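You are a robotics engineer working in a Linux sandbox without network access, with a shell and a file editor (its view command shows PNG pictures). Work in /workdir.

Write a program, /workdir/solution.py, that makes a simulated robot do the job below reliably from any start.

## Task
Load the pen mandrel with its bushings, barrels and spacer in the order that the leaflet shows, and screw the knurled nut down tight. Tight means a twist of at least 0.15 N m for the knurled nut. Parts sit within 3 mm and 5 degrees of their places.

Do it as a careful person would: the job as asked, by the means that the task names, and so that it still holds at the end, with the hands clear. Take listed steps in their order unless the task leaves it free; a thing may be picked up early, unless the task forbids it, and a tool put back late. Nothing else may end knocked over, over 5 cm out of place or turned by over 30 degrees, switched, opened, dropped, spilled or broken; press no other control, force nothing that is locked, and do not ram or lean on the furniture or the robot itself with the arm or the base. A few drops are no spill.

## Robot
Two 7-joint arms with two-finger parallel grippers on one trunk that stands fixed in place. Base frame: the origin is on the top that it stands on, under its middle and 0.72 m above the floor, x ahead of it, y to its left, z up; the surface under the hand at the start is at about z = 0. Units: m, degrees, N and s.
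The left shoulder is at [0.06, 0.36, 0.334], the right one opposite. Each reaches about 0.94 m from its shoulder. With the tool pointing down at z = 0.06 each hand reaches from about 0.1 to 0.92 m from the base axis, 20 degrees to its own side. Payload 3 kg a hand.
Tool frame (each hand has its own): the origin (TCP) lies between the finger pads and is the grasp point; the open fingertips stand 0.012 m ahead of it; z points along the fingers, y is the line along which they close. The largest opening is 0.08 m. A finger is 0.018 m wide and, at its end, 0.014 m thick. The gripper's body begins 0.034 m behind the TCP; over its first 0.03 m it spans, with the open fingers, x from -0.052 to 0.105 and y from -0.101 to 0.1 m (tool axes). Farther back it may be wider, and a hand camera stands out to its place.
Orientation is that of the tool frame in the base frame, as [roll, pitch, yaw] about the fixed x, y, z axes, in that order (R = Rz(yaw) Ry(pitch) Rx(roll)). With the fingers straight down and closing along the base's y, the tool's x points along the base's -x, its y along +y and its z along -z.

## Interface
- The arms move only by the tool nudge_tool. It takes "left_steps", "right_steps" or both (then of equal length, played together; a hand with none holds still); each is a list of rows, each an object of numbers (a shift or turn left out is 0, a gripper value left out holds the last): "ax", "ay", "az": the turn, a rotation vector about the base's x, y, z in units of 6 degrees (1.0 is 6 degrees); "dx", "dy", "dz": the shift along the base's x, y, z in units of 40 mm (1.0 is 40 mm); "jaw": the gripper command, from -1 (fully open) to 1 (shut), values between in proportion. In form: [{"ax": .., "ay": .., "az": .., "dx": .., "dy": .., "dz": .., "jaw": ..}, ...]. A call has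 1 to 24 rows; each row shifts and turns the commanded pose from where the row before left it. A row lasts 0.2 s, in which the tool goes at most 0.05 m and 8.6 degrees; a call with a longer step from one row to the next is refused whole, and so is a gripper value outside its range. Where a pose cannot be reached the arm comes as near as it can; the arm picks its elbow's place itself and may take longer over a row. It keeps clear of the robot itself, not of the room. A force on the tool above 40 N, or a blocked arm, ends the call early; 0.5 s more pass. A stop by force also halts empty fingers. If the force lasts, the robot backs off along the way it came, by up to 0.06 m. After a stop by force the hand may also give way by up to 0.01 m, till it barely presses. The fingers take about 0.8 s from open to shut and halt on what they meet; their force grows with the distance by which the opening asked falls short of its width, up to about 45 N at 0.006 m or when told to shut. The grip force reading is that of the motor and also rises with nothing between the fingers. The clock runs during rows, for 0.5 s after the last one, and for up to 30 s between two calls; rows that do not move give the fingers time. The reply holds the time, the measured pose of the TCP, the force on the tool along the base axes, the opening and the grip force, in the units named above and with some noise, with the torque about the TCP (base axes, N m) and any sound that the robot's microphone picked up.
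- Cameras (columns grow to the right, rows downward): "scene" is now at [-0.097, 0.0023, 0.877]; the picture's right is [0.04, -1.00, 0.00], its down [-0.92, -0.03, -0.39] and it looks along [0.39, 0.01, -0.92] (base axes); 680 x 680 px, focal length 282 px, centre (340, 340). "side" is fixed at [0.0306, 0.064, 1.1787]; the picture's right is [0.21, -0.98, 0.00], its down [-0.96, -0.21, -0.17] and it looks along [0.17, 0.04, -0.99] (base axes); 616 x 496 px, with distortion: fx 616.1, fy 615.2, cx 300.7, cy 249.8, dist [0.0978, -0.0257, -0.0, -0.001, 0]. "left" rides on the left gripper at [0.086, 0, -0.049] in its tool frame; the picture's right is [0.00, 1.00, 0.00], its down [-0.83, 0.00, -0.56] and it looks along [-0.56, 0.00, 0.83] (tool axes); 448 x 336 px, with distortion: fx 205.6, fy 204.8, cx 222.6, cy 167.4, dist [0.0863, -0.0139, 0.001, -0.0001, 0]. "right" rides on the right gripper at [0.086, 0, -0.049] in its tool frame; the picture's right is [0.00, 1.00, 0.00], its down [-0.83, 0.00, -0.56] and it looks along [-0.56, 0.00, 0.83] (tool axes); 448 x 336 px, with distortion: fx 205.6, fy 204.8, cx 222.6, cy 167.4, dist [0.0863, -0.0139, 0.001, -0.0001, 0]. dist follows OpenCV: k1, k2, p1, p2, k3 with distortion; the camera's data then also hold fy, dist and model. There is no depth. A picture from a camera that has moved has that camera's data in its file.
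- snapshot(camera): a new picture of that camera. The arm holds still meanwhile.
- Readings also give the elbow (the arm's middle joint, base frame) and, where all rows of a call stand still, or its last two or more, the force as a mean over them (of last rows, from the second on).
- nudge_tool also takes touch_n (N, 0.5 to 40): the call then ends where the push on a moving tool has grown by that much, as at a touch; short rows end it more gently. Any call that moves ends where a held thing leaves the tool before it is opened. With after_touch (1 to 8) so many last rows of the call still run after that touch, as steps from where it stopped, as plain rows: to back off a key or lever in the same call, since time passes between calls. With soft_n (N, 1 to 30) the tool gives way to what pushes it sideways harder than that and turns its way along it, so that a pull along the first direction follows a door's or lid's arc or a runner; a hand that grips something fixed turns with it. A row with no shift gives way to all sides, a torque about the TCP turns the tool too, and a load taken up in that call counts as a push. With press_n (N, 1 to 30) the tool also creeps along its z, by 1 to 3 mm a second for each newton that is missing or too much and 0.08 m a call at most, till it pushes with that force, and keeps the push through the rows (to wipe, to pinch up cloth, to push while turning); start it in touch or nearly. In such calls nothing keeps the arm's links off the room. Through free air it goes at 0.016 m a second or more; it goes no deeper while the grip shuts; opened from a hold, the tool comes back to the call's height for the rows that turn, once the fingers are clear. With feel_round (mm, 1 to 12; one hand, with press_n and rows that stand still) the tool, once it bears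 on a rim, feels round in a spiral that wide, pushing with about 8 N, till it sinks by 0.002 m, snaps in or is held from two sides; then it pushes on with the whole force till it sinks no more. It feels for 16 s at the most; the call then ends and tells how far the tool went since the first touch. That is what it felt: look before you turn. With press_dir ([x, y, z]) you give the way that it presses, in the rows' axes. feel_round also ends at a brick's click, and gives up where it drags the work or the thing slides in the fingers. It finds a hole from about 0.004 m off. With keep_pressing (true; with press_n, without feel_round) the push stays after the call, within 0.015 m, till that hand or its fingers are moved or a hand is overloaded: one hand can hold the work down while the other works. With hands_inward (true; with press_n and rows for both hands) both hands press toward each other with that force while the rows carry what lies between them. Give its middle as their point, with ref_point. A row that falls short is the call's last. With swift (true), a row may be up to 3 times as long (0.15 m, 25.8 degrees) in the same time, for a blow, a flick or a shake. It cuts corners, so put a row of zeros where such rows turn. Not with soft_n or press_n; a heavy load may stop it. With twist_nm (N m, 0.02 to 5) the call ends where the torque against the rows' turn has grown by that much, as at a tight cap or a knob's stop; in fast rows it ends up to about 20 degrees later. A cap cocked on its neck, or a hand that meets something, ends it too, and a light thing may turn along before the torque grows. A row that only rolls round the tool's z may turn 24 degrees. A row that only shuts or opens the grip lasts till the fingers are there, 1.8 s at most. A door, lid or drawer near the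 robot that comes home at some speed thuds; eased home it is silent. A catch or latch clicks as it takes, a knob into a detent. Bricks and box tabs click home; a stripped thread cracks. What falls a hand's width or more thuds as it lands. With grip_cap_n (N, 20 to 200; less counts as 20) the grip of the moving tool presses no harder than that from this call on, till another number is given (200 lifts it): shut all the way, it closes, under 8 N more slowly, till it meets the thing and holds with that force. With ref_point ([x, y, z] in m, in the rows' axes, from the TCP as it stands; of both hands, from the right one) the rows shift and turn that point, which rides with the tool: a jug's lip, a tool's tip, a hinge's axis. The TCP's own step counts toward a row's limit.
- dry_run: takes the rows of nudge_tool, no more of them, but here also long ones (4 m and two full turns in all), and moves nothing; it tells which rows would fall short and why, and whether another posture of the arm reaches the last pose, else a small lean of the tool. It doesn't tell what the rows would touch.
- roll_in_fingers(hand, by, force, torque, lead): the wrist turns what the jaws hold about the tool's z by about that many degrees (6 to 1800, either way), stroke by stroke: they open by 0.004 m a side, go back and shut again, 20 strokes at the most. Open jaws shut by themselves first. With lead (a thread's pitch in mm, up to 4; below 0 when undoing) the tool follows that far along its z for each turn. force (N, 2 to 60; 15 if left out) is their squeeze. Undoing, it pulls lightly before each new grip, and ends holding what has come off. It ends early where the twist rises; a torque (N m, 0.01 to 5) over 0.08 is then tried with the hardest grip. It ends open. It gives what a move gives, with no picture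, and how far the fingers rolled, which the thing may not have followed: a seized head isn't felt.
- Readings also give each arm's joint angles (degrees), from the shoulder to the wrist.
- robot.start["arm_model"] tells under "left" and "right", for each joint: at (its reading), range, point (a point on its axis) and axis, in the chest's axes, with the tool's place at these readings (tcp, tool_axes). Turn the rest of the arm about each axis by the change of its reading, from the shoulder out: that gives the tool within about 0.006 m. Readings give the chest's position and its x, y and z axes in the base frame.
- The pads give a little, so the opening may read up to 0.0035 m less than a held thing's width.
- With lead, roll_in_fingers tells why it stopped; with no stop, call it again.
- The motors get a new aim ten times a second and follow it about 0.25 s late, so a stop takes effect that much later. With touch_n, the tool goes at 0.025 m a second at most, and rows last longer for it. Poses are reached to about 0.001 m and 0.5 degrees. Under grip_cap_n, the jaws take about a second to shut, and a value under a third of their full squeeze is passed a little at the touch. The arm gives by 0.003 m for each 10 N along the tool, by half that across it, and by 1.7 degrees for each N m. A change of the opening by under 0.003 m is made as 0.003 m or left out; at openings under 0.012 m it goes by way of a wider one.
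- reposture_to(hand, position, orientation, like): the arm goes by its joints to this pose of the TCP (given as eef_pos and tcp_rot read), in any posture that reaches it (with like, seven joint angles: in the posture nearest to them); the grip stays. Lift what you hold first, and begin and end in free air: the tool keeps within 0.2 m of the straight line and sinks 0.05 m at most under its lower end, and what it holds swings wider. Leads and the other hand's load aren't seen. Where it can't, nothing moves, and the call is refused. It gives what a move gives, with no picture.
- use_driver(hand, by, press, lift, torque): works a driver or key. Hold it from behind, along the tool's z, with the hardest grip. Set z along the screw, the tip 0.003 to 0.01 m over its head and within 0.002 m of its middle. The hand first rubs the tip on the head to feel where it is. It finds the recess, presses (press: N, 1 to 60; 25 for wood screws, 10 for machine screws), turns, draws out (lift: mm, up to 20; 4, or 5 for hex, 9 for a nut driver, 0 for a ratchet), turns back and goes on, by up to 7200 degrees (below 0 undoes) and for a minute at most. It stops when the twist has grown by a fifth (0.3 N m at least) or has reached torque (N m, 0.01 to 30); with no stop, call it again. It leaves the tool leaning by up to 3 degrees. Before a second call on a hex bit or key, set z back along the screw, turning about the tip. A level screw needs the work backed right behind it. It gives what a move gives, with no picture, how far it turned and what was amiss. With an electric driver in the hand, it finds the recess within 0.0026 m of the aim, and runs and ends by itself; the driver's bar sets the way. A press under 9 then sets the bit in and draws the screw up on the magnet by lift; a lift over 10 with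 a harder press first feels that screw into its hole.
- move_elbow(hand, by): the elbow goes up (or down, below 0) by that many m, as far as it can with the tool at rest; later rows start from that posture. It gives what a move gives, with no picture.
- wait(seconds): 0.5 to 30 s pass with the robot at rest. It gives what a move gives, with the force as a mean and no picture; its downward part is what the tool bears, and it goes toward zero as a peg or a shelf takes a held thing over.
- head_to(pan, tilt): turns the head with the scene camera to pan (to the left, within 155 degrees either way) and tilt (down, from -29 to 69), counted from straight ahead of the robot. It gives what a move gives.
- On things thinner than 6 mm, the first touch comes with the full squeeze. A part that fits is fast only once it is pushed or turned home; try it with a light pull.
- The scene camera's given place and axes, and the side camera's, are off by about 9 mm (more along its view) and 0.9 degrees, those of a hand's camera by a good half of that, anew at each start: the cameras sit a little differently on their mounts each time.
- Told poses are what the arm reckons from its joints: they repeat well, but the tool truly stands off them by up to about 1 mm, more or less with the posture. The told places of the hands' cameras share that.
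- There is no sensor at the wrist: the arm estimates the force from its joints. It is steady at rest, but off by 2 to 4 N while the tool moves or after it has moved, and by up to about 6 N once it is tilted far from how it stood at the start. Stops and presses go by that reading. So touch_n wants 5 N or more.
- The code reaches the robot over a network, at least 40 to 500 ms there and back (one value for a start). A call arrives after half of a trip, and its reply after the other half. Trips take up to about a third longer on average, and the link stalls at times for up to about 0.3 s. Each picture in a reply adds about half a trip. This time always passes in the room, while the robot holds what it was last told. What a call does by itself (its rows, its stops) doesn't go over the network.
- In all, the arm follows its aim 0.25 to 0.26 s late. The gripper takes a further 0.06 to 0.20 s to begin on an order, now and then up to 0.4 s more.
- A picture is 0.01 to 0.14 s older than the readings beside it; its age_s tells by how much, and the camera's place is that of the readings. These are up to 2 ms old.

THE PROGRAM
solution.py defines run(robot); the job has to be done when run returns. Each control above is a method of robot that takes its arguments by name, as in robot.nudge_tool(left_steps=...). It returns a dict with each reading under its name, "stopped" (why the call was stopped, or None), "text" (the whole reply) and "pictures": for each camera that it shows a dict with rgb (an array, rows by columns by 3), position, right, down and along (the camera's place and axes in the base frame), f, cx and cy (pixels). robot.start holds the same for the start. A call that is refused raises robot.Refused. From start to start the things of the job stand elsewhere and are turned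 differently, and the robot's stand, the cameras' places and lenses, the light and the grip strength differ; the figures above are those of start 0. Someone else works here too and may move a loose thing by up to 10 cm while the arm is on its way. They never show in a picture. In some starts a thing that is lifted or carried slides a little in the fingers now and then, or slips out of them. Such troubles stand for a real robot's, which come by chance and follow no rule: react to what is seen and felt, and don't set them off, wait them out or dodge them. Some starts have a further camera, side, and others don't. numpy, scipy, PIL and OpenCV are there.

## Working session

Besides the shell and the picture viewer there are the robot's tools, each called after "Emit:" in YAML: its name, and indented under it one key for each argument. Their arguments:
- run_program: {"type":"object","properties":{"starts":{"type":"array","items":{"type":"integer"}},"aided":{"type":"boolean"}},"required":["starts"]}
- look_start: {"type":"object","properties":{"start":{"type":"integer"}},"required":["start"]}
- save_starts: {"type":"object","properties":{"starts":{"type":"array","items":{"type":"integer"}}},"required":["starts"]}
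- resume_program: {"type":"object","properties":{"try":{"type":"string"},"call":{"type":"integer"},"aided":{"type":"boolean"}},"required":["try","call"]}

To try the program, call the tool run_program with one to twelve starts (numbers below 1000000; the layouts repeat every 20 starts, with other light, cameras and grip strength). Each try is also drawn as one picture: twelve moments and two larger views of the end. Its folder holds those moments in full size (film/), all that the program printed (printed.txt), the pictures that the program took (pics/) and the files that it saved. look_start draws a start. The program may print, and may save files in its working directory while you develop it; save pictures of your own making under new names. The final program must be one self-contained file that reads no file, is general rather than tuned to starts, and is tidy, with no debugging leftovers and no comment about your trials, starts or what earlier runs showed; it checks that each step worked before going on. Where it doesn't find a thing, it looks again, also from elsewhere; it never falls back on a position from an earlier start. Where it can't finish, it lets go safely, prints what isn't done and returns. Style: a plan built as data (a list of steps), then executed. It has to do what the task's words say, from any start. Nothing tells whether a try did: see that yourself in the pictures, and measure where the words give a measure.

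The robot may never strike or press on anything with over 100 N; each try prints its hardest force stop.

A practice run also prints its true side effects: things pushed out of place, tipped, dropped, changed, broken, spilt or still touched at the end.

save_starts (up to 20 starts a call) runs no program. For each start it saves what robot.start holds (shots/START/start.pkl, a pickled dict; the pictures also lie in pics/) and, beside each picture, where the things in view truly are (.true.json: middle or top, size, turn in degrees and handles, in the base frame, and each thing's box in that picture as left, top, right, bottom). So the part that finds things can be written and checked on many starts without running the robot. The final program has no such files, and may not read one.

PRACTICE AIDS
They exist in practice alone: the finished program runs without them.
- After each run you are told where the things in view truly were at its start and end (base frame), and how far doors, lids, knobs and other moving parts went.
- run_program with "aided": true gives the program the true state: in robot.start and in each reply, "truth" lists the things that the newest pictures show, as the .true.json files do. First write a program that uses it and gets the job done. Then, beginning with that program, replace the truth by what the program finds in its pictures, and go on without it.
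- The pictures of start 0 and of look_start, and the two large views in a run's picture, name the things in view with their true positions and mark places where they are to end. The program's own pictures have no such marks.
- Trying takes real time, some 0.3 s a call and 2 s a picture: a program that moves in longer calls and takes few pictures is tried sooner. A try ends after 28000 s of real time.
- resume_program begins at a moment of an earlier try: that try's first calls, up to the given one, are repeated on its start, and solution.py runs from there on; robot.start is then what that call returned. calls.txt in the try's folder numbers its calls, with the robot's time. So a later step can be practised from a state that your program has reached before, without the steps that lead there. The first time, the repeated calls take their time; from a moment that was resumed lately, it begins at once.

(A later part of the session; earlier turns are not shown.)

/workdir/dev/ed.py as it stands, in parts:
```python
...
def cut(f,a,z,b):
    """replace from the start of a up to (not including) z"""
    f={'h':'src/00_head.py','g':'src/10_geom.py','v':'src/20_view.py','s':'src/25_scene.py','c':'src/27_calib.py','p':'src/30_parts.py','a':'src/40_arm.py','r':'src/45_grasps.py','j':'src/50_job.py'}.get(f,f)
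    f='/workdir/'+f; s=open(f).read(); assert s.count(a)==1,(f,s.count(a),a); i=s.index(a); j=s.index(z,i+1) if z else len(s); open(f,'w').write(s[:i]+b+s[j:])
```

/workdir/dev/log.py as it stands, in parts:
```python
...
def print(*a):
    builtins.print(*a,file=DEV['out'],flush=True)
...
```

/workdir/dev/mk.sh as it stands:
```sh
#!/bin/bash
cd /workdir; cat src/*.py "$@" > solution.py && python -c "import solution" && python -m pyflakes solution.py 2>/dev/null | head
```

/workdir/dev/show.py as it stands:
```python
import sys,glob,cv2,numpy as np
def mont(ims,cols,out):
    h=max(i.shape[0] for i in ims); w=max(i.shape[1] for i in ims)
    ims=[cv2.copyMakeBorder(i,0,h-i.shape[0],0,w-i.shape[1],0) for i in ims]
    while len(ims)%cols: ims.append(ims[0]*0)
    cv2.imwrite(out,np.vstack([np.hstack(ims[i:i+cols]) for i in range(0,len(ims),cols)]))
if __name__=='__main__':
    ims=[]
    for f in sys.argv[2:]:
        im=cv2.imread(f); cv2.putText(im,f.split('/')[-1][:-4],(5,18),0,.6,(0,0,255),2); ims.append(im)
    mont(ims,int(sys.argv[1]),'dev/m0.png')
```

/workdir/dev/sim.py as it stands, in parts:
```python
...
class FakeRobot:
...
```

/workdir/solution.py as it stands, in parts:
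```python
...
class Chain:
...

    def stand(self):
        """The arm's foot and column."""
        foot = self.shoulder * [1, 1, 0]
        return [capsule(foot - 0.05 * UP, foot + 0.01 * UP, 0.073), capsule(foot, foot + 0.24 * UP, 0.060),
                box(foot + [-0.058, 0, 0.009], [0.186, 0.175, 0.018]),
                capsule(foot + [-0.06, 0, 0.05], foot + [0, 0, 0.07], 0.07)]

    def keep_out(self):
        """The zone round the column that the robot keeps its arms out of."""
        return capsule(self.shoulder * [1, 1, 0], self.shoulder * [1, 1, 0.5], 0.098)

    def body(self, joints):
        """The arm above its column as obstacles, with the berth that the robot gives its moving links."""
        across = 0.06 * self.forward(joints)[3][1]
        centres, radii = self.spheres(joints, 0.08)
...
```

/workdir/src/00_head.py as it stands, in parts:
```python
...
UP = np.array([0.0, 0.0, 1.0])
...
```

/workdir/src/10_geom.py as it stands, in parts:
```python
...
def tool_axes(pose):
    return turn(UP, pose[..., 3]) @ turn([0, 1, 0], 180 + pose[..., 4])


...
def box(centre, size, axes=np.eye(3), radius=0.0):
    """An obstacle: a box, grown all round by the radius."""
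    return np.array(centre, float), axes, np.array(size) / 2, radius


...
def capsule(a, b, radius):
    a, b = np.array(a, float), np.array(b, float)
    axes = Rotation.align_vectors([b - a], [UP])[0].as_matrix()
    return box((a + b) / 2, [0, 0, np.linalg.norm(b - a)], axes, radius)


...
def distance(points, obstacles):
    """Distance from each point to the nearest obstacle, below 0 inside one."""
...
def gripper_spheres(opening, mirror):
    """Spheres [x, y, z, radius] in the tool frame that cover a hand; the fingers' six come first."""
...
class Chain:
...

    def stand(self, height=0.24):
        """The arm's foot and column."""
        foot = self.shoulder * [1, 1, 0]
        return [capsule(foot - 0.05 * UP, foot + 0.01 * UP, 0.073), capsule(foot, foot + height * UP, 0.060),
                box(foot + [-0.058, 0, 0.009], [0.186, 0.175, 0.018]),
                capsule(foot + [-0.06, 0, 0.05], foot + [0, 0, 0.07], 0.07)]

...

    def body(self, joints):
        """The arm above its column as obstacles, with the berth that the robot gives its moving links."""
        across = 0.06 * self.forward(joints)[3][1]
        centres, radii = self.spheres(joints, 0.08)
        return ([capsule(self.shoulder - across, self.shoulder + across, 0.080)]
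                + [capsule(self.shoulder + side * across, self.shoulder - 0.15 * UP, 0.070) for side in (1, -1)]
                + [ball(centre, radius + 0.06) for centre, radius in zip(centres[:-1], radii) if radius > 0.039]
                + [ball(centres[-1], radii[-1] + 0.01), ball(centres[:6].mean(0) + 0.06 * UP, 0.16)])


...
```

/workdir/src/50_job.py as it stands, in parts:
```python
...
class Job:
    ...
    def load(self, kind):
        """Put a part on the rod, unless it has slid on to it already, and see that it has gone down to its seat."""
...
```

```bash
cd /workdir; for f in dev/probe4.py dev/t20.py dev/t21.py dev/t22.py dev/t23.py dev/t11.py dev/mc.py dev/sim.py dev/log.py; do echo "=== $f"; cat $f; done; tail -30 dev/mc/a.txt
```

```text
=== dev/probe4.py
import time,pickle,re
def run(robot):
    job=Job(robot); job.park_both(); job.find_mandrel()
    L,R=job.arms; rng=np.random.default_rng(0); out=[]
    job.go(R,job.plan(R,R.midway[None]+[0,0,.03,0,0],0,.04,job.obstacles(R))); R.set_opening(.04)
    for i in range(1500):
        if i==1200: R.set_opening(.0)
        which=['other','other','own','post'][i%4]
        c=np.array({'other':[.06,.36,0],'own':[.06,-.36,0],'post':[0.02,0,0]}[which])
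        a={'other':rng.uniform(-110,20),'own':rng.uniform(-20,100),'post':rng.uniform(-100,100)}[which]
        tilt=rng.uniform(-35,60); face=job.facing(R,c+.13*heading(a))
        yaw=(a if tilt>0 else a+180)+rng.uniform(-70,70); yaw=face+wrap(yaw-face)
        z=rng.choice([.016,.033,.045]); d=np.linspace(.22,.073,22) if which!='post' else np.linspace(.19,.022,22)
        poses=np.array([[*(c+r*heading(a))[:2],z,yaw,tilt] for r in d]); top=raised(poses[0],.2)
        poses=np.vstack([(R.pose+top)/2,top,poses])
        rows,_=rows_along(np.vstack([R.aim[0],poses[:,:3]]),np.concatenate([R.aim[1][None],tool_axes(poses)]))
        try: t=robot.dry_run(right_steps=rows)['text']
        except robot.Refused as e: t='refused'
        out.append((which,poses,t,R.opening,R.joints))
    pickle.dump(out,open('dry.pkl','wb'))
=== dev/t20.py
from sim import *
import re,collections
D=pickle.load(open('../runs/036_start7/dry.pkl','rb')); C=collections.Counter(); B=[]
for which,poses,t,op,j in D:
    m=re.search(r'\(row (\d+): ([^;]*);(?: short by ([\d.]+) m)?',t)
    why=m.group(2) if m else t[:30]; row=int(m.group(1)) if m else 99
    C[which,why,row>3]+=1
    if m and row>3: B.append((which,why,poses[row-2],poses[row-1],op,float(m.group(3) or 0),j))
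for k in sorted(C): print(k,C[k])
pickle.dump(B,open('dryB.pkl','wb'))
job=Job(FakeRobot(7)); L,R=job.arms
def hand(pose,op):
    h=gripper_spheres(op,-1); return pose[:3]+h[:,:3]@tool_axes(pose).T,h[:,3]
for key,obs in ((('other',"the arm would meet the robot's body"),L.chain.stand()),(('own',"the arm would meet the robot's body"),R.chain.stand()),(('post',"the arm would meet the robot's body"),CAMERA_POST),(('other',"the arm would meet the other arm"),L.chain.body(L.parked))):
    g=[];g2=[]
    for which,why,ok,bad,op,sh,j in B:
        if (which,why)==key:
            c,r=hand((ok+bad)/2,op); g.append((distance(c,obs)-r).min()); g2.append((distance(c,obs+[L.chain.keep_out(),R.chain.keep_out()])-r).min())
    if g: print(key,len(g),np.percentile(g,[0,5,25,50,75,95,100])*1e3,np.percentile(g2,[0,5,25,50,75,95,100])*1e3)
=== dev/t21.py
from sim import *
import re
D=pickle.load(open('../runs/036_start7/dry.pkl','rb'))
job=Job(FakeRobot(7)); L,R=job.arms; S=[]
for which,poses,t,op,j in D:
    m=re.search(r'\(row (\d+): ([^;]*);(?: short by ([\d.]+) m)?',t)
    if m and int(m.group(1))>3 and 'meet' in m.group(2):
        row=int(m.group(1)); put(job,R,j); s=R.pose; s[3]=-(-49)
        path=np.vstack([between(s,poses[1],np.linspace(0,1,20)),between(poses[1],poses[2],np.linspace(0,1,6)),poses[3:row-1],[(poses[row-2]+poses[row-1])/2]*2])
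        J,sp=R.chain.track(np.array(j),path)
        if sp[-1]>-60: S.append((which,'other' in m.group(2),path[-1],op,R.chain.spheres(J[-1],op)))
pickle.dump(S,open('dryS.pkl','wb')); print(len(S))
=== dev/t22.py
from sim import *
S=pickle.load(open('dryS.pkl','rb')); job=Job(FakeRobot(7)); L,R=job.arms
import collections
groups={'finger':range(0,6),'body':range(6,24),'back':range(24,28),'cam':range(28,31),'wrist':range(31,37),'arm':range(37,47)}
gi=np.zeros(49,int)+5
for k,(n,g) in enumerate(groups.items()): gi[list(g)]=k
for which in('other','own'):
  sh=(L if which=='other' else R).chain.shoulder; obs=(L if which=='other' else R).chain.stand()
  for oth in(False,True):
    T=collections.defaultdict(list)
    for w,o,pose,op,(c,r) in S:
        if w==which and o==oth:
            g=(distance(c,obs+(L.chain.body(L.parked)[:3] if oth else []))-r)[:45]; i=g.argmin(); T[list(groups)[gi[i]]].append((g[i]*1e3,c[i,2]*1e3,(np.linalg.norm((c[i]-sh)[:2])-r[i])*1e3,np.degrees(np.arctan2(*(c[i]-sh)[1::-1]))))
    for k,v in T.items():
        v=np.array(v); print(which,oth,k,len(v),'gap',np.percentile(v[:,0],[5,25,50,75,95]).round(),'z',np.percentile(v[:,1],[5,50,95]).round(),'rad',np.percentile(v[:,2],[5,25,50,75,95]).round())
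        if len(v)>60:
            for lo in range(-110,110,20):
                m=(v[:,3]>=lo)&(v[:,3]<lo+20)
                if m.sum()>4: print('     az',lo,m.sum(),np.percentile(v[m,2],[10,50,90]).round())
=== dev/t23.py
from sim import *
from t11 import setup
import collections
def why(job,part,arm,loaded=None,yaws=range(-180,180,15),tilts=range(-45,66,10),z=None,op=.04):
    obs=job.obstacles(arm,part,loaded); names=['post']*4+['wall']*3+['ownst']*4+['othst']*4
    ko=job.arms[0].chain.keep_out()+job.arms[1].chain.keep_out()
    groups={'f':range(0,6),'b':range(6,24),'k':range(24,28),'c':range(28,31),'w':range(31,37)}; gi={i:k for k,g in groups.items() for i in g}
    sets={'K':ko,'P':CAMERA_POST,'M':job.mandrel(loaded or job.loaded),'O':job.other(arm).chain.body(job.other(arm).parked),'L':[leaflet_obstacle(job.leaflet)]+WALL_AND_SHELF,'p':[p.obstacle for p in job.parts if p is not part]}
    print('     '+''.join('%8d'%t for t in tilts))
    for y in yaws:
        row=''
        for t in tilts:
            pose=np.r_[part.centre[:2],max(z or 0,part.floor+lowest_tcp(t)),y,t]; h=gripper_spheres(op,arm.chain.mirror)
            way=between(backed_off(pose,.255),pose,np.linspace(0,1,13)); c=way[:,None,:3]+h[:,:3]@tool_axes(pose).T
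            g={k:(distance(c,o)-h[:,3]).min(0) for k,o in sets.items() if o}; g['B']=np.r_[[1]*6,(c[-1,:,2]-h[:,3])[6:]]
            k=min(g,key=lambda k:g[k].min()); m=g[k].min()
            ok=m>-.006 and any(job.plan(arm,np.array([pose+[0,0,0,w,0] for w in(-360,0,360)]),0,op,grown(obs,-.009)) for _ in [0])
            row+='%8s'%('%s%s%d%s'%(k,gi[g[k].argmin()],m*1e3,'*' if ok else ' '))
        print('%5d'%y+row)
if __name__=='__main__':
    job=setup(5); part=[p for p in job.parts if p.kind is MAPLE][0]; job.parts=[part]; job.loaded=list(ORDER[:3])
    for arm in job.arms: print(arm.side); why(job,part,arm,z=.033,yaws=[-135,-120,-105,-90,-75,-60,-45,-30,-15,0,15,30,60,75,90,105,120,135,150,165,180,195])
    t=job.best_take(part,True); print(t and (t.arm.side,t.reach.pose,t.reach.clearance,t.reach.merit))
=== dev/t11.py
from sim import *
import json
"""planner-only walk through a layout"""
def setup(s):
    job=Job(FakeRobot(s)); T=json.load(open(f'shots/{s}/pics/000_scene.true.json'))['things']
    job.foot=np.array({4:[.2,.1,0],5:[.2,.1,0],1:[.2,0,0],3:[.2,0,0],14:[.2,0,0],15:[.2,-.05,0]}.get(s%20,[.25,.15,0]))
    allT=[t for k in (s%20,s%20+20) for f in glob.glob(f'shots/{k}/pics/*.true.json') for t in json.load(open(f))['things']]
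    L=[x for x in allT if 'leaflet' in x['name']]; L=L[0] if L else dict(centre=[.594,.052,0] if s==0 else [.56,.15,0],yaw=-93)
    job.leaflet=np.r_[(np.array(L['centre'])-heading(L['yaw']+90)*.0945)[:2],L['yaw']+90]
    P=[]
    for p in true_parts(allT):
        if not any(np.linalg.norm(p.centre-q.centre)<.01 for q in P): P.append(p)
    job.parts=P
    job.loader=min(job.arms,key=lambda arm: abs(np.linalg.norm((job.rod-arm.chain.shoulder)[:2])-0.48))
    for a in job.arms: put(job,a,a.parked)
    return job
if __name__=='__main__':
  def short(k): return k.name.split()[-2 if k.square else 0][:5]
  def txt(t): return '%s%s%d/t%d/g%d'%('' if t.for_rod else '*',t.arm.side[0],t.reach.merit,t.reach.pose[4],t.reach.clearance*1e3) if t else 'NONE'
  for s in map(int,sys.argv[1:]):
    job=setup(s); out=[]; t0=time.time(); state={}
    def pick(t): job.parts.remove(t.part); state['t']=t; out.append(short(t.part.kind)+':'+txt(t))
    def put_down(tilt):
        t=state['t']; sp=job.free_spots(t.arm); out.append('->%s(%d)'%(sp[0][:2].round(2),len(sp))); job.parts.append(Part(t.part.kind,sp[0]+t.part.kind.height/2*UP,20))
    job.pick,job.put_down,job.go_to_rod,job.seek=pick,put_down,lambda tilt:True,lambda f:None
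    job.make_room(); out.append('|')
    for k in ORDER:
        try: job.fetch(k)
        except Trouble as e: out.append('!!!'+str(e)); job.parts=[p for p in job.parts if p.kind is not k]
        job.loaded.append(k)
    print(s,job.loader.side,' '.join(out),'%ds'%(time.time()-t0),flush=True)
=== dev/mc.py
"""kinematic Monte Carlo: a part lies at a random place; can it be brought over the rod?  mc.py first last"""
import sys; sys.path.insert(0,'/workdir/dev')
from sim import *
from t11 import setup
def setj(arm,j):
    tcp,tool,_,_=arm.chain.forward(j); r=dict(arm.link.readings)
    r[arm.side+'_eef_pos']=tcp; r[arm.side+'_tcp_rot']=Rotation.from_matrix(tool).as_euler('xyz',degrees=True); r[arm.side+'_joint angles']=j
    arm.link.readings=r
def play(self,positions,attitudes,**o):
    for p,a in zip(positions,attitudes):
        pose=self.as_pose(p,a); j,sp=self.chain.track(self.joints,np.array([pose,pose])); setj(self,j[-1]); self.last_yaw=pose[3]
        if sp[-1]<-1: self.aim=self.position,self.axes; return 'SIM limit %.0f'%sp[-1]
    self.aim=positions[-1],attitudes[-1]
def swivel(self,posture):
    if np.abs(posture-self.joints).max()>4: setj(self,self.chain.track(posture,np.array([self.pose]*3))[0][-1])
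W={}
def set_opening(self,o):
    r=dict(self.link.readings); r[self.side+'_gripper_width']=o if o else W['part'].kind.width-.001; self.link.readings=r
Arm.play,Arm.swivel,Arm.set_opening,Arm.look=play,swivel,set_opening,lambda s:None
Job.look=lambda s,a:None; Job.update=lambda s,v:None; Job.seek=lambda s,f:None; Hold.has_slid=lambda s:False
Link.call=lambda s,*a,**k:{}
def follow(s,p,v): W['part']=p; return p
Job.follow=follow
_pick=Job.pick
def pick(s,t):
    W['log'].append('%s%s%d/t%d/g%d'%('' if t.for_rod else '*',t.arm.side[0],t.reach.merit,t.reach.pose[4],t.reach.clearance*1e3)+('' if t.part.kind is W['kind'] else '(other)')); _pick(s,t)
Job.pick=pick
def case(seed):
    rng=np.random.default_rng(seed); s=int(rng.integers(20)); job=setup(s); k=int(rng.integers(7)); kind=ORDER[k]
    for a in job.arms: a.aim=a.position,a.axes
    for x in ORDER[:k+1]:
        c=[p for p in job.parts if p.kind is x]
        if c: job.parts.remove(c[0]); old=c[0]
        else: old=Part(x,job.rod+[.1,0,0])
    job.loaded=list(ORDER[:k]); lean=int(rng.choice([0,90,90,180] if kind.hub else [0,90]))
    while True:
        f=rng.choice([0,1,rng.random()]); xy=old.centre*f+job.rod*(1-f)+rng.normal(0,rng.choice([.03,.06,.15]),3)
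        floor=FOOT[2] if distance(xy*[1,1,0]+.01*UP,job.mandrel([])[:1])<0 else 0
        p=Part(kind,np.r_[xy[:2],floor+(kind.width if lean==90 else kind.height)/2],rng.uniform(-180,180),lean)
        core=p.centre+np.outer([-.4,0,.4],p.axes[:,2])*kind.height
        obs=job.obstacles(job.arms[0])
        if -.1<xy[0]<.62 and abs(xy[1])<.55 and distance(core,obs).min()>kind.width/2-.001: break
    job.parts.append(p); W.update(log=[],kind=kind); t0=time.time(); ok=False
    for attempt in range(4):
        try:
            if attempt: job.recover()
            job.fetch(kind); ok=True; break
        except Trouble as e: W['log'].append('!'+str(e)[-38:])
    print(seed,'ok  ' if ok else 'FAIL','L%d'%s,job.rod[:2],k,kind.name.split()[-2 if kind.square or k in(0,2,4) else -1],(p.centre*1e3).round().astype(int),'yaw %d lean %d'%(p.yaw,lean),' '.join(W['log']),'%ds'%(time.time()-t0),flush=True)
    return job
if __name__=='__main__':
    for seed in (range(int(sys.argv[1]),int(sys.argv[2])) if len(sys.argv)==3 else map(int,sys.argv[1].split(','))): case(seed)
=== dev/sim.py
from data import *
class FakeRobot:
    class Refused(Exception): pass
    def __init__(s,n): s.start=pickle.load(open(f'/workdir/shots/{n%40}/start.pkl','rb'))
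def put(job,arm,joints):
    joints=np.array(joints,float)
    tcp,tool,_,_=arm.chain.forward(joints); r=dict(job.link.readings)
    r[arm.side+'_eef_pos']=tcp; r[arm.side+'_tcp_rot']=Rotation.from_matrix(tool).as_euler('xyz',degrees=True); r[arm.side+'_joint angles']=joints
    job.link.readings=r; arm.last_yaw=(joints[0]+joints[2]-joints[6])*(1 if arm.side=='right' else -1); arm.last_yaw=arm.pose[3]
def job_at(name,n):
    st,V=load_run(name); v=[v for v in V if v.n<=n][-1]; s=int(name.split('start')[1])
    job=Job(FakeRobot(s)); job.foot,job.leaflet=v.r['foot'],v.r['leaflet']
    for a in job.arms: put(job,a,v.r['joints'][a.side])
    job.loaded=[[k for k in KINDS if k.name==x][0] for x in v.r['loaded']]
    return job,V,v
def nearest(centres,radii,obs):
    g=np.array([distance(centres,[o])-radii for o in obs]); i=np.unravel_index(g.argmin(),g.shape); return 'gap %.1f mm obstacle %d %s sphere %s'%(g.min()*1e3,i[0],obs[i[0]][0],i[1:])
=== dev/log.py


# ---- development wrapper -------------------------------------------------------------------
import time, pickle, sys, os
np.set_printoptions(precision=4,suppress=True,linewidth=200)
DEV=dict(views=[],n=0,t0=time.time(),out=None)
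import builtins
def print(*a):
    builtins.print(*a,file=DEV['out'],flush=True)
def _things(r):
    t=r.get('truth') or []
    return t['things'] if isinstance(t,dict) else t
def _short(r):
    return ' | '.join(l for l in r['text'].split('\n') if not l.startswith(('left','right','chest','head','clock','truth')))[:500]
_call=Link.call
def call(self,control,**a):
    r=_call(self,control,**a); h=a.get('hand') or ('left' if 'left_steps' in a else 'right'); DEV['n']+=1; DEV['last']=r
    if control not in('snapshot','dry_run'):
        f=sys._getframe(1); who=[]
        while f and len(who)<9: who.append(f.f_code.co_name); f=f.f_back
        who=[w for w in who if w in Job.__dict__][:1]
        print('  %3d'%DEV['n'],control[:4],h[0],*who,*['%s=%s'%(k,v) for k,v in a.items() if k in('touch_n','press_n','twist_nm','by')],np.round(np.array(r[h+'_eef_pos'])*1e3,1).tolist(),r[h+'_tcp_rot'],'F',r[h+'_contact_force'],'Tz',r[h+'_torque'][2],'w',r[h+'_gripper_width'],'t',r['clock'],_short(r))
    return r
Link.call=call
_look=Arm.look
def look(self):
    v=_look(self); v.truth=_things(DEV['last']); f=sys._getframe(1); job=DEV['job']
    pic=DEV['last']['pictures'][self.side]
    DEV['views'].append(dict(n=DEV['n'],who=f.f_code.co_name,side=self.side,pic={k:x for k,x in pic.items() if k!='rgb'},png=cv2.imencode('.png',pic['rgb'])[1],tcp=v.tcp,opening=v.opening,camera_place=self.camera_place,camera_axes=self.camera_axes,mount=self.mount.copy(),truth=v.truth,
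        held=job.held and job.held.kind.name,loaded=[k.name for k in job.loaded],joints={a.side:a.joints for a in job.arms},foot=job.foot,leaflet=job.leaflet))
    if job.held and v.truth:
        t=[x for x in v.truth if job.held.kind.name in x['name'] and np.linalg.norm(np.array(x['centre'])-v.tcp)<.05]
        if t: print('      HELD',t[0]['centre'],t[0]['yaw'],t[0]['tilt'],'off model mm',np.round((np.array(t[0]['centre'])-v.tcp)@v.tool*1e3-job.held.centre*1e3,1))
    return v
Arm.look=look
_init=Job.__init__
def init(self,robot): _init(self,robot); DEV['job']=self
Job.__init__=init
_plan=Job.plan
def plan(self,arm,poses,*a,**k):
    t=time.time(); r=_plan(self,arm,poses,*a,**k)
    print('      plan',arm.side,sys._getframe(1).f_code.co_name,len(poses),r and (r.pose.round(3).tolist(),'gap %.0f merit %.0f'%(r.clearance*1e3,r.merit)),'%.1fs'%(time.time()-t)); return r
Job.plan=plan
_carry=carry_out
import traceback
def _traced(f):
    def g(*a):
        try: return f(*a)
        except Trouble: raise
        except Exception: print('BUG',traceback.format_exc()); raise
    return g
Job.recover=_traced(Job.recover)
def carry_out(job,step):
    print('STEP',step.title); return _carry(job,replace(step,action=_traced(step.action)))
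_update=Job.update
def update(self,views):
    _update(self,views); t=getattr(views[-1],'truth',None) if views else None; bad=[]
    for p in self.parts:
        c=[np.linalg.norm(np.array(x['centre'])-p.centre) for x in t or [] if p.kind.name in x['name']]
        if not c or min(c)>.003 or p.lean: bad.append('%s %s lean %d s %.2f%s'%(p.kind.name.split()[-2:][0],(p.centre*1e3).round().astype(int).tolist(),p.lean,p.score,' OFF %.0f'%(min(c)*1e3) if c and min(c)>.003 else '' if c else ' ?'))
    bad=[b for b in bad if not b.endswith('?') or 'lean 0' not in b]
    if bad or self.missing(): print('      PARTS',bad,'missing',[k.name for k in self.missing()])
Job.update=update
_cw=Job.check_way
def check_way(self,arm,way,obs):
    g=arm.gaps_along(way,obs)
    if g.min()<0: print('   WAY',np.array(way),(g*1e3).round(),[(p.kind.name,p.centre) for p in self.parts])
    return _cw(self,arm,way,obs)
Job.check_way=check_way
_stroke=Job.stroke
def stroke(self):
    t=_stroke(self); print('   twists',np.array(t),self.loader.reading('finger_force'),self.loader.joints); return t
Job.stroke=stroke
_outline=outline_on_rod
def outline_on_rod(*a):
    r=_outline(*a); print('   outline %.2f'%r); return r
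_nh=nut_height
def nut_height(*a):
    r=_nh(*a); print('   nut height',r); return r
_slid=Hold.has_slid
_run=run
def run(robot):
    DEV.update(views=[],n=0,t0=time.time(),out=open('log.txt','w'))
    try: _run(robot)
    finally:
        pickle.dump(dict(views=DEV['views'],start={k:v for k,v in robot.start.items() if k not in('pictures',)}),open('views.pkl','wb')); print('real s',int(time.time()-DEV['t0']))
        builtins.print(open('log.txt').read().split('\n')[-3][:200])
152 ok   L13 [0.25 0.15] 1 walnut [433 144  26] yaw 134 lean 0 r-1/t-10/g37 1s
153 ok   L13 [0.25 0.15] 6 nut [161  55  12] yaw 29 lean 90 *l-56/t0/g31 *r-34/t-30/g7 r0/t0/g40 60s
154 ok   L6 [0.25 0.15] 4 steel [132  60   6] yaw 135 lean 90 *r-38/t-30/g7 r0/t0/g38 9s
155 ok   L2 [0.25 0.15] 2 brass [340  70   8] yaw 131 lean 90 *r-34/t-30/g7 r0/t0/g40 13s
156 ok   L19 [0.25 0.15] 0 steel [ 47 236   7] yaw 134 lean 0 r-8/t-10/g15 4s
157 ok   L0 [0.25 0.15] 1 walnut [184  20  10] yaw 78 lean 90 *l-42/t-30/g7 r0/t0/g59 16s
158 ok   L8 [0.25 0.15] 6 nut [339 -39   7] yaw 176 lean 0 r0/t0/g45 1s
159 ok   L17 [0.25 0.15] 5 spacer [454 -18   6] yaw -58 lean 0 r-3/t-10/g30 1s
160 ok   L1 [0.2 0. ] 3 maple [145 126  20] yaw -176 lean 0 l-10/t-20/g18 1s
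161 ok   L19 [0.25 0.15] 3 maple [191 106  10] yaw -92 lean 90 *r-75/t0/g10 *r-23/t40/g19 r-1/t0/g44 14s
162 ok   L10 [0.25 0.15] 0 steel [265 285   6] yaw -103 lean 90 r-3/t20/g40 6s
163 ok   L8 [0.25 0.15] 5 spacer [393 145   6] yaw -150 lean 0 r-3/t0/g28 1s
164 ok   L11 [0.25 0.15] 0 steel [387 115   7] yaw -168 lean 0 r-1/t0/g36 24s
165 ok   L11 [0.25 0.15] 3 maple [346 366  10] yaw 174 lean 90 *r-46/t-30/g6 r0/t0/g50 15s
166 ok   L18 [0.25 0.15] 5 spacer [405 207   6] yaw 42 lean 0 r-7/t-20/g21 1s
167 ok   L15 [ 0.2  -0.05] 0 steel [ 140 -151    6] yaw 110 lean 90 l-4/t0/g26 13s
168 ok   L7 [0.25 0.15] 1 walnut [182 109  26] yaw -129 lean 0 r-9/t0/g13 0s
169 ok   L18 [0.25 0.15] 3 maple [301 278  10] yaw 77 lean 90 *l-26/t40/g19 r0/t0/g62 26s
170 ok   L15 [ 0.2  -0.05] 5 spacer [ 325 -145    8] yaw 57 lean 90 *l-34/t-30/g7 l0/t0/g43 17s
171 ok   L15 [ 0.2  -0.05] 0 steel [306 -89   6] yaw -20 lean 90 l-4/t0/g26 11s
172 ok   L6 [0.25 0.15] 1 walnut [270  46  10] yaw 22 lean 90 *r-54/t-30/g4 r0/t0/g45 7s
173 ok   L16 [0.25 0.15] 0 steel [ 87 219   6] yaw -99 lean 90 r-9/t10/g13 5s
174 ok   L7 [0.25 0.15] 6 nut [118  74   7] yaw 142 lean 0 *r-19/t20/g19 r0/t0/g45 6s
175 ok   L14 [0.2 0. ] 3 maple [ 263 -153   20] yaw -98 lean 0 r-3/t20/g40 1s
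176 ok   L4 [0.2 0.1] 6 nut [293 -20  12] yaw -154 lean 90 *r-49/t0/g28 *r-35/t-30/g7 r0/t0/g45 87s
177 ok   L13 [0.25 0.15] 3 maple [344 180  20] yaw -60 lean 0 r-4/t-20/g30 0s
178 ok   L11 [0.25 0.15] 5 spacer [  7 196   6] yaw 158 lean 0 r-29/t50/g7 12s
179 ok   L19 [0.25 0.15] 6 nut [119 -46   7] yaw 136 lean 0 *r-24/t30/g12 r0/t0/g45 6s
180 ok   L4 [0.2 0.1] 4 steel [481 -72   6] yaw 111 lean 90 *r-38/t-30/g7 r0/t0/g45 7s
181 ok   L13 [0.25 0.15] 5 spacer [148  60   8] yaw -15 lean 90 *r-38/t-30/g7 r0/t0/g38 10s
```

```bash
cd /workdir; grep FAIL dev/mc/a.txt | cut -c1-230; wc -l dev/mc/a.txt; cd dev; python t22.py
```

```text
17 FAIL L14 [0.2 0. ] 5 spacer [-84   3   6] yaw 85 lean 0 !neither hand reaches the spacer !neither hand reaches the spacer !neither hand reaches the spacer !neither hand reaches the spacer 35s
31 FAIL L10 [0.25 0.15] 6 nut [273 158  32] yaw -116 lean 90 *l-89/t65/g6 !re is no free spot for the knurled nut !re is no free spot for the knurled nut !re is no free spot for the knurled nut !re is no free spot for the knurled 
41 FAIL L13 [0.25 0.15] 6 nut [198 179   7] yaw 36 lean 180 !neither hand reaches the knurled nut !neither hand reaches the knurled nut !neither hand reaches the knurled nut !neither hand reaches the knurled nut 15s
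58 FAIL L10 [0.25 0.15] 2 brass [200 169   8] yaw -130 lean 90 !neither hand reaches the brass bushing !neither hand reaches the brass bushing !neither hand reaches the brass bushing !neither hand reaches the brass bushing 4s
60 FAIL L3 [0.2 0. ] 2 brass [  9 161   6] yaw 176 lean 0 !neither hand reaches the brass bushing !neither hand reaches the brass bushing !neither hand reaches the brass bushing !neither hand reaches the brass bushing 49s
74 FAIL L3 [0.2 0. ] 6 nut [ -19 -114   12] yaw 89 lean 90 !neither hand reaches the knurled nut !neither hand reaches the knurled nut !neither hand reaches the knurled nut !neither hand reaches the knurled nut 16s
88 FAIL L10 [0.25 0.15] 1 walnut [132 285  10] yaw -66 lean 90 *r-36/t-25/g3(other) !er hand reaches the long walnut barrel !er hand reaches the long walnut barrel !er hand reaches the long walnut barrel !er hand reaches the long 
92 FAIL L8 [0.25 0.15] 4 steel [225 216   6] yaw -179 lean 90 !neither hand reaches the steel bushing !neither hand reaches the steel bushing !neither hand reaches the steel bushing !neither hand reaches the steel bushing 3s
98 FAIL L6 [0.25 0.15] 6 nut [269 177  32] yaw -163 lean 90 *r-75/t-40/g8 !re is no free spot for the knurled nut !re is no free spot for the knurled nut !re is no free spot for the knurled nut !re is no free spot for the knurled 
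100 FAIL L15 [ 0.2  -0.05] 5 spacer [ 97 -53   6] yaw -2 lean 0 !neither hand reaches the spacer !neither hand reaches the spacer !neither hand reaches the spacer !neither hand reaches the spacer 11s
110 FAIL L11 [0.25 0.15] 6 nut [-75  57  12] yaw 72 lean 90 !neither hand reaches the knurled nut !neither hand reaches the knurled nut !neither hand reaches the knurled nut !neither hand reaches the knurled nut 4s
138 FAIL L12 [0.25 0.15] 4 steel [224 170  26] yaw -119 lean 90 *r-9/t-10/g12(other) !neither hand reaches the steel bushing !neither hand reaches the steel bushing !neither hand reaches the steel bushing !neither hand reaches the
140 FAIL L12 [0.25 0.15] 4 steel [297 102   6] yaw -101 lean 90 !neither hand reaches the steel bushing !neither hand reaches the steel bushing !neither hand reaches the steel bushing !neither hand reaches the steel bushing 3s
143 FAIL L18 [0.25 0.15] 2 brass [ 16 182   8] yaw -138 lean 90 !neither hand reaches the brass bushing !neither hand reaches the brass bushing !neither hand reaches the brass bushing !neither hand reaches the brass bushing 19s
144 FAIL L6 [0.25 0.15] 5 spacer [202 162   6] yaw -156 lean 0 !neither hand reaches the spacer !neither hand reaches the spacer !neither hand reaches the spacer !neither hand reaches the spacer 10s
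170 dev/mc/a.txt
other False finger 76 gap [14. 25. 30. 34. 38.] z [13. 30. 43.] rad [ 99. 104. 111. 119. 126.]
     az -90 20 [106. 116. 120.]
     az -70 32 [104. 119. 126.]
     az -50 10 [ 99. 104. 109.]
     az -30 9 [100. 103. 104.]
other False body 100 gap [30. 32. 34. 36. 38.] z [ 54.  81. 100.] rad [ 99. 101. 103. 105. 108.]
     az -110 8 [ 99. 101. 103.]
     az -90 13 [101. 104. 106.]
     az -70 21 [ 99. 103. 107.]
     az -50 30 [101. 104. 106.]
     az -30 10 [101. 102. 106.]
     az -10 13 [ 99. 102. 104.]
other False back 22 gap [29. 32. 35. 37. 41.] z [ 77.  97. 111.] rad [ 98. 100. 102. 104. 104.]
other False cam 87 gap [32. 35. 37. 39. 42.] z [ 90. 131. 156.] rad [ 94.  96.  98. 100. 102.]
     az -90 14 [ 95.  99. 101.]
     az -70 17 [ 96.  98. 101.]
     az -50 21 [ 94.  99. 102.]
     az -30 20 [ 94.  98. 101.]
     az -10 10 [96. 98. 99.]
other False arm 68 gap [-13.   2.  13.  27.  34.] z [227. 252. 277.] rad [47. 62. 72. 84. 93.]
     az -70 16 [62. 80. 89.]
     az -50 32 [47. 68. 92.]
     az -30 16 [50. 71. 85.]
other True arm 60 gap [-49. -23. -16. -10.  -1.] z [239. 262. 310.] rad [ 44.  76.  94. 107. 120.]
other True wrist 9 gap [-15. -13. -10.  -8.  -5.] z [282. 283. 295.] rad [111. 117. 118. 119. 123.]
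own False finger 50 gap [15. 24. 32. 35. 40.] z [14. 31. 43.] rad [ 94. 103. 108. 116. 128.]
own False body 29 gap [27. 33. 34. 36. 39.] z [45. 68. 87.] rad [ 96. 102. 104. 107. 109.]
own False cam 47 gap [31. 35. 36. 38. 41.] z [107. 137. 153.] rad [ 92.  95.  97.  99. 102.]
own False arm 21 gap [-5. 14. 25. 34. 39.] z [243. 255. 268.] rad [55. 72. 84. 91. 99.]
own False back 1 gap [92. 92. 92. 92. 92.] z [84. 84. 84.] rad [161. 161. 161. 161. 161.]
```

```bash
cd /workdir/dev; cat > t24.py <<'E'
from sim import *
import re,collections
D=pickle.load(open('../runs/036_start7/dry.pkl','rb'))
for i in (0,1,2,3,4,5): print(D[i][0],D[i][2][:900],'\n')
B=pickle.load(open('dryB.pkl','rb'))
print(np.percentile([b[5] for b in B if 'body' in b[1]],[0,5,25,50,75,95,100]))
E
python t24.py
```

```text
other right hand would fall short: row 16, 17, 18, 19, 20, 21, 22, 23, 24 (row 16: the arm would meet the other arm; short by 0.004 m and 0.0 degrees; no clear posture reaches the last pose from here) 

other right hand would fall short: row 16, 17, 18, 19, 20, 21, 22, 23, 24 (row 16: the arm would meet the robot's body; short by 0.009 m and 0.0 degrees; no clear posture reaches the last pose from here) 

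own right hand would fall short: row 15, 16, 17, 18, 19, 20, 21, 22, 23, 24 (row 15: the arm would meet the robot's body; short by 0.007 m and 0.0 degrees; no clear posture reaches the last pose from here) 

post right hand would fall short: row 19, 20, 21, 22, 23, 24 (row 19: the arm would meet the robot's body; short by 0.009 m and 0.0 degrees; no clear posture reaches the last pose from here) 

other right hand would fall short: row 7, 8, 9, 10, 11, 12, 13, 14, 15, 16, 17, 18, 19, 20, 21, 22, 23, 24 (row 7: the arm would meet the robot's body; short by 0.008 m and 0.0 degrees; no clear posture reaches the last pose from here) 

other right hand would fall short: row 2, 3, 4, 5, 6, 7, 8, 9, 10, 11, 12, 13, 14, 15, 16, 17, 18, 19, 20, 21, 22, 23, 24 (row 2: the arm would meet the other arm; short by 0.008 m and 3.0 degrees; no clear posture reaches the last pose from here) 

[0.003 0.003 0.005 0.007 0.008 0.01  0.011]
```

```bash
cd /workdir/dev; cat > t24.py <<'E'
from sim import *
import re,collections
B=pickle.load(open('dryB.pkl','rb')); job=Job(FakeRobot(7)); L,R=job.arms
S=[]
for which,why,ok,bad,op,sh,j in B:
    if 'body' in why and which!='post':
        d=(ok-bad); p=bad+d/np.linalg.norm(d[:3])*sh; h=gripper_spheres(op,-1)
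        foot=np.array([.06,.36 if which=='other' else -.36,0])
        c=p[:3]+h[:,:3]@tool_axes(p).T-foot; c[:,1]=np.abs(c[:,1]); S.append((c,h[:,3],which,p))
C=np.array([s[0] for s in S]); Rr=S[0][1]
def model(v):
    z=np.zeros(3)
    return [capsule(z,z+v[0]*UP,v[1]), capsule([v[2],0,v[3]],[0,0,v[4]],v[5]), capsule([v[6],v[7],v[8]],[v[9],v[10],v[11]],v[12])]
def res(v):
    m=np.r_[[v[13]]*6,[0]*22,[v[14]]*3,[0]*6]
    return (distance(C,model(v))-Rr+m).min(1)*1e3
from scipy.optimize import least_squares
v0=np.array([.167,.096,-.06,.05,.07,.103,-.1,.04,0,0.0,.04,0,.08,0,0])
f=least_squares(res,v0,loss='soft_l1',f_scale=1.5,x_scale=.01); r=res(f.x); print(f.x.round(4)); print(len(r),np.percentile(r,[0,2,5,10,25,50,75,90,95,98,100]).round(1))
g=distance(C,model(f.x))-Rr; i=g.argmin(1)
for lo,hi,n in((0,6,'finger'),(6,24,'body'),(24,28,'back'),(28,31,'cam'),(31,37,'wrist')):
    m=(i>=lo)&(i<hi)
    if m.any(): print(n,m.sum(),np.percentile(r[m],[0,5,25,50,75,95,100]).round(1))
# scatter of finger-limited contacts
import matplotlib
E
python t24.py 2>&1 | grep -v matplotlib
```

```text
[ 0.167  0.103 -0.07   0.041  0.07   0.107 -0.1    0.04  -0.     0.002  0.093  0.034  0.022 -0.004  0.001]
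503 [-19.3  -7.9  -5.5  -3.7  -1.6  -0.    1.5   2.6   3.7   7.7  71.7]
finger 40 [-19.3 -14.3  -3.6  -0.1   1.6   4.9  65.1]
body 184 [-9.5 -5.6 -2.  -0.2  1.1  3.4 55.1]
back 67 [-6.9 -5.5 -0.9  1.3  2.7  6.9 71.7]
cam 212 [-5.8 -3.5 -1.5 -0.1  1.5  2.7 17.9]
Traceback (most recent call last):
  File "/workdir/dev/t24.py", line 25, in <module>
```

```bash
cd /workdir/dev; cat > t25.py <<'E'
exec(open('t24.py').read().split('def model')[0])
z=np.zeros(3); M=[capsule(z,z+.167*UP,.103),capsule([-.07,0,.041],[0,0,.07],.107)]
img=np.full((900,1400,3),255,np.uint8)
def px(p): return (int(700+p[0]*4500),int(800-p[1]*4500))
for r in(.08,.1,.12,.14): cv2.circle(img,px([0,0]),int(r*4500),(200,200,200),1)
for c,r,which,p in S:
    g=distance(c,M)-r
    if g[6:].min()>.003:
        i=(np.linalg.norm(c[:6,:2],axis=1)-r[:6]).argmin(); 
        cv2.circle(img,px(c[i]),int(r[i]*4500),(255,0,0) if c[i,2]<.02 else (0,160,0) if c[i,2]<.035 else (0,0,255),1)
cv2.imwrite('m0.png',img)
E
python t25.py
```

```text
(no output)
```

View /workdir/dev/m0.png

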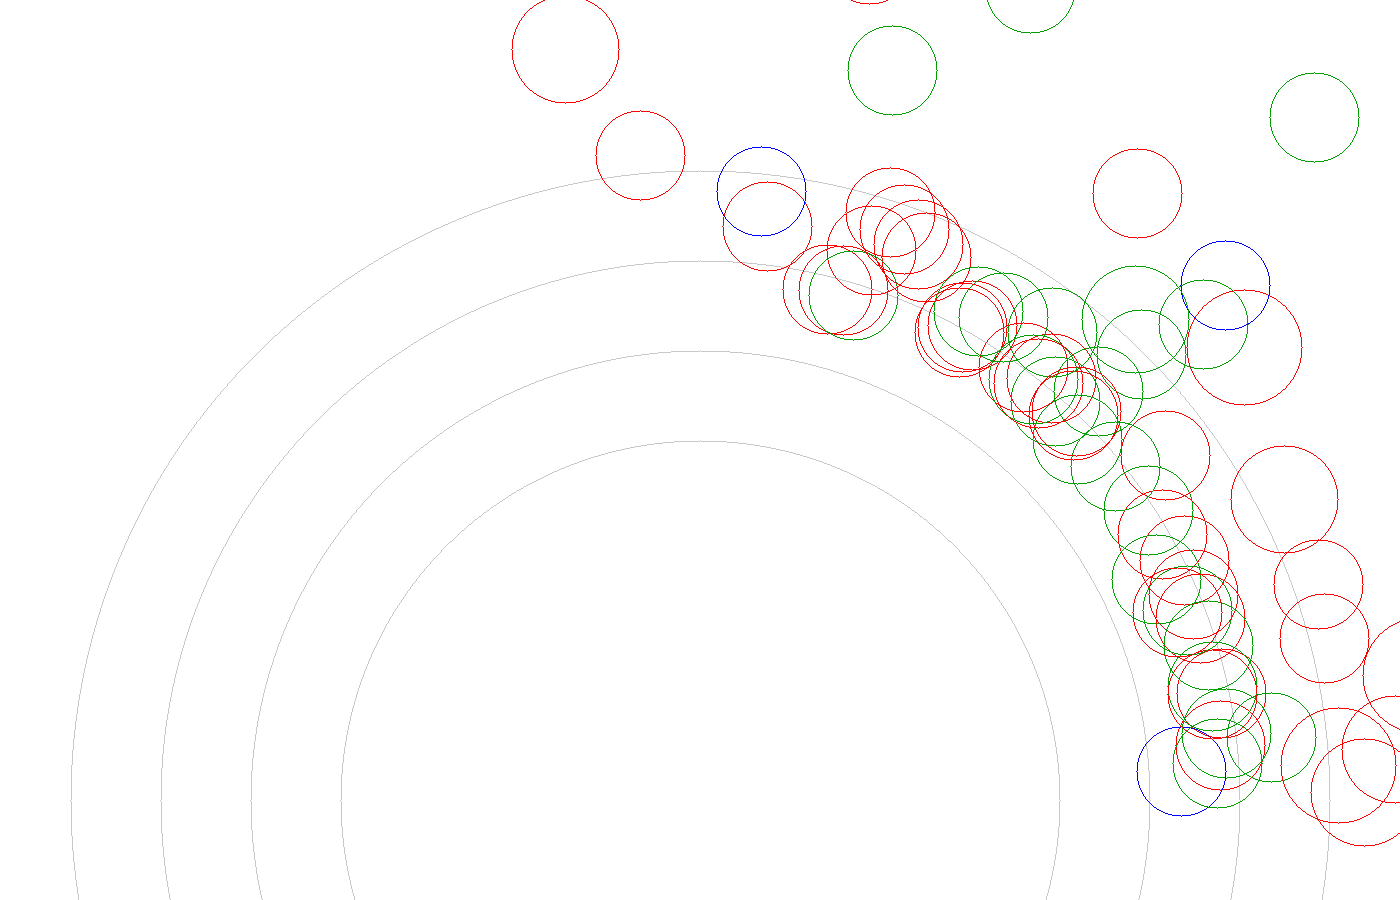

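```bash
cd /workdir/dev; cat > t25.py <<'E'
exec(open('t24.py').read().split('def model')[0])
z=np.zeros(3)
def model(v): return [capsule([0,0,.05],z+.167*UP,v[0]),capsule([-.07,0,.04],[0,0,.07],v[1]),capsule([v[2],-v[3],0],[v[2],v[3],0],v[4])]
def res(v): return (distance(C,model(v))-Rr).min(1)*1e3
from scipy.optimize import least_squares
f=least_squares(res,[.103,.107,-.02,.045,.085],loss='soft_l1',f_scale=1.5,x_scale=.01); print(f.x.round(4))
for v in (f.x,[.099,.102,-.02,.040,.085],[.098,.100,-.02,.040,.085]):
  r=res(v); g=distance(C,model(v))-Rr; i=g.argmin(1); print(v)
  for lo,hi,n in((0,6,'finger'),(6,24,'body'),(24,28,'back'),(28,31,'cam'),(31,37,'wrist')):
    m=(i>=lo)&(i<hi)
    if m.any(): print(n,m.sum(),np.percentile(r[m],[0,5,25,50,75,95,100]).round(1))
E
python t25.py
```

```text
[0.101 0.107 0.049 0.263 0.005]
[0.101 0.107 0.049 0.263 0.005]
finger 46 [-8.1 -2.8 -0.3  3.   5.8  8.  47.5]
body 181 [-9.7 -5.8 -2.1 -0.4  0.9  3.  22.6]
back 71 [-7.1 -5.6 -0.8  1.6  3.4  8.8 57.1]
cam 205 [-7.3 -3.8 -1.8 -0.3  1.3  2.8 17.7]
[0.099, 0.102, -0.02, 0.04, 0.085]
finger 44 [-10.8  -5.5   1.6   7.2  10.2  11.5  68.6]
body 176 [-4.5 -1.2  2.8  4.7  6.1  8.  55.4]
back 67 [-1.9 -0.5  4.4  6.1  7.3 11.2 76.8]
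cam 216 [-3.3 -1.1  0.8  2.4  3.9  5.3 20.1]
[0.098, 0.1, -0.02, 0.04, 0.085]
finger 46 [-10.8  -4.7   1.9   7.6  11.3  12.6  68.6]
body 174 [-2.5 -0.3  4.7  6.5  8.1  9.7 55.4]
back 66 [ 0.1  1.5  6.   7.5  8.3 12.2 78.3]
cam 217 [-2.3 -0.1  1.9  3.4  4.9  6.6 21.1]
```

```bash
cd /workdir; cat dev/ed.py; cat > /tmp/e.py <<'E'
import sys; sys.path.insert(0,'/workdir/dev')
from ed import *
cut('g','    def stand(self, height=0.24):','    def body(self, joints):','''    def stand(self):
        """The arm's foot and column."""
        foot = self.shoulder * [1, 1, 0]
        return [capsule(foot - 0.05 * UP, foot + 0.01 * UP, 0.073), capsule(foot, foot + 0.24 * UP, 0.060),
                box(foot + [-0.058, 0, 0.009], [0.186, 0.175, 0.018]),
                capsule(foot + [-0.06, 0, 0.05], foot + [0, 0, 0.07], 0.07)]

    def keep_out(self):
        """The zone round the foot and the column that the robot keeps its hands out of."""
        foot = self.shoulder * [1, 1, 0]
        return [capsule(foot + 0.03 * UP, foot + 0.167 * UP, 0.101), capsule(foot + [-0.07, 0, 0.04], foot + 0.07 * UP, 0.106),
                capsule(foot + [-0.02, -0.04, 0], foot + [-0.02, 0.04, 0], 0.085)]

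''')
E
python /tmp/e.py; grep -n "def body" -B3 src/10_geom.py; dev/mk.sh dev/log.py; python dev/t11.py 0 3 5
```

```text
def sub(f,a,b):
    f={'h':'src/00_head.py','g':'src/10_geom.py','v':'src/20_view.py','s':'src/25_scene.py','c':'src/27_calib.py','p':'src/30_parts.py','a':'src/40_arm.py','r':'src/45_grasps.py','j':'src/50_job.py'}.get(f,f)
    f='/workdir/'+f; s=open(f).read(); assert s.count(a)==1,(f,s.count(a),a); open(f,'w').write(s.replace(a,b))
def cut(f,a,z,b):
    """replace from the start of a up to (not including) z"""
    f={'h':'src/00_head.py','g':'src/10_geom.py','v':'src/20_view.py','s':'src/25_scene.py','c':'src/27_calib.py','p':'src/30_parts.py','a':'src/40_arm.py','r':'src/45_grasps.py','j':'src/50_job.py'}.get(f,f)
    f='/workdir/'+f; s=open(f).read(); assert s.count(a)==1,(f,s.count(a),a); i=s.index(a); j=s.index(z,i+1) if z else len(s); open(f,'w').write(s[:i]+b+s[j:])
177-        return [capsule(foot + 0.03 * UP, foot + 0.167 * UP, 0.101), capsule(foot + [-0.07, 0, 0.04], foot + 0.07 * UP, 0.106),
178-                capsule(foot + [-0.02, -0.04, 0], foot + [-0.02, 0.04, 0], 0.085)]
179-
180:    def body(self, joints):Traceback (most recent call last):
  File "/workdir/dev/t11.py", line 28, in <module>
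    try: job.fetch(k)
         ~~~~~~~~~^^^
  File "<string>", line 1439, in fetch
  File "<string>", line 1455, in carry_to_rod
  File "<string>", line 1348, in check_hold
AttributeError: 'NoneType' object has no attribute 'lost'
```

```bash
cd /workdir; sed -i 's/job.go_to_rod/job.carry_to_rod/' dev/t11.py; head -20 dev/data.py; (python dev/t11.py 0 3 5 & python dev/t11.py 4 9 10; wait)
```

```text
import sys,pickle,glob,types,time
sys.path.insert(0,'/workdir/dev')
exec(''.join(open(f).read() for f in sorted(glob.glob('/workdir/src/*.py'))))
from show import mont
np.set_printoptions(precision=3,suppress=True,linewidth=190)
def load_run(name):
    d=pickle.load(open(f'/workdir/runs/{name}/views.pkl','rb')); out=[]
    for r in d['views']:
        pic=dict(r['pic'],rgb=cv2.imdecode(r['png'],1))
        arm=types.SimpleNamespace(position=r['tcp'],camera_axes=r['camera_axes'],camera_place=r['camera_place'],opening=r['opening'],mount=r['mount'])
        v=View(pic,arm); v.r=r; v.side=r['side']; v.n=r['n']; v.who=r['who']; v.truth=r['truth']; out.append(v)
    return d['start'],out
def true_parts(things,low=.035):
    out=[]
    for t in things:
        k=[k for k in KINDS if k.name in t['name']]
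        if k and t['centre'][2]<low: out.append(Part(k[0],np.array(t['centre']),t['yaw'],float(t['tilt'])))
    return out
def crop(v,p,half=.02,size=150):
    c=v.project(p); d=(p-v.place)@v.axes[:,2]; s=half*v.focal[0]/d
4 right | steel:r-2/t0/g27 walnu:r-4/t-10/g26 brass:r-2/t0/g37 maple:r-19/t0/g7 steel:r-4/t20/g29 space:r-5/t0/g19 knurl:r0/t0/g37 8s
0 right | steel:r-1/t0/g33 walnu:r-6/t30/g30 brass:r-6/t-20/g19 maple:r-45/t-30/g4 steel:r-6/t0/g22 space:r0/t0/g45 knurl:r-3/t0/g34 10s
9 right steel:*r-27/t-5/g5 ->[ 0.29 -0.04](4) | steel:r0/t0/g41 walnu:r-8/t-20/g17 brass:r-7/t-20/g21 maple:r-4/t-20/g29 steel:r-1/t0/g31 space:r-14/t30/g11 knurl:r-5/t0/g18 20s
3 right | steel:r-2/t0/g32 walnu:r-13/t50/g16 brass:r-3/t20/g30 maple:r-18/t-30/g9 steel:r-3/t20/g34 space:r-5/t-20/g26 knurl:*l-29/t-25/g10 ->[ 0.35 -0.1 ](4) knurl:r0/t0/g40 29s
10 right | steel:r0/t0/g45 walnu:r-9/t0/g20 brass:r-36/t-25/g3 maple:*l-21/t30/g23 ->[ 0.29 -0.04](4) maple:r0/t0/g65 steel:r-3/t20/g40 space:r-15/t30/g9 knurl:r-6/t0/g18 42s
5 right steel:*r-22/t-15/g9 ->[ 0.33 -0.05](4) | steel:r0/t0/g45 walnu:r-22/t40/g9 brass:r-23/t10/g8 !!!neither hand reaches the short maple barrel steel:r-2/t10/g34 space:r-6/t30/g27 knurl:r-12/t0/g11 49s
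```

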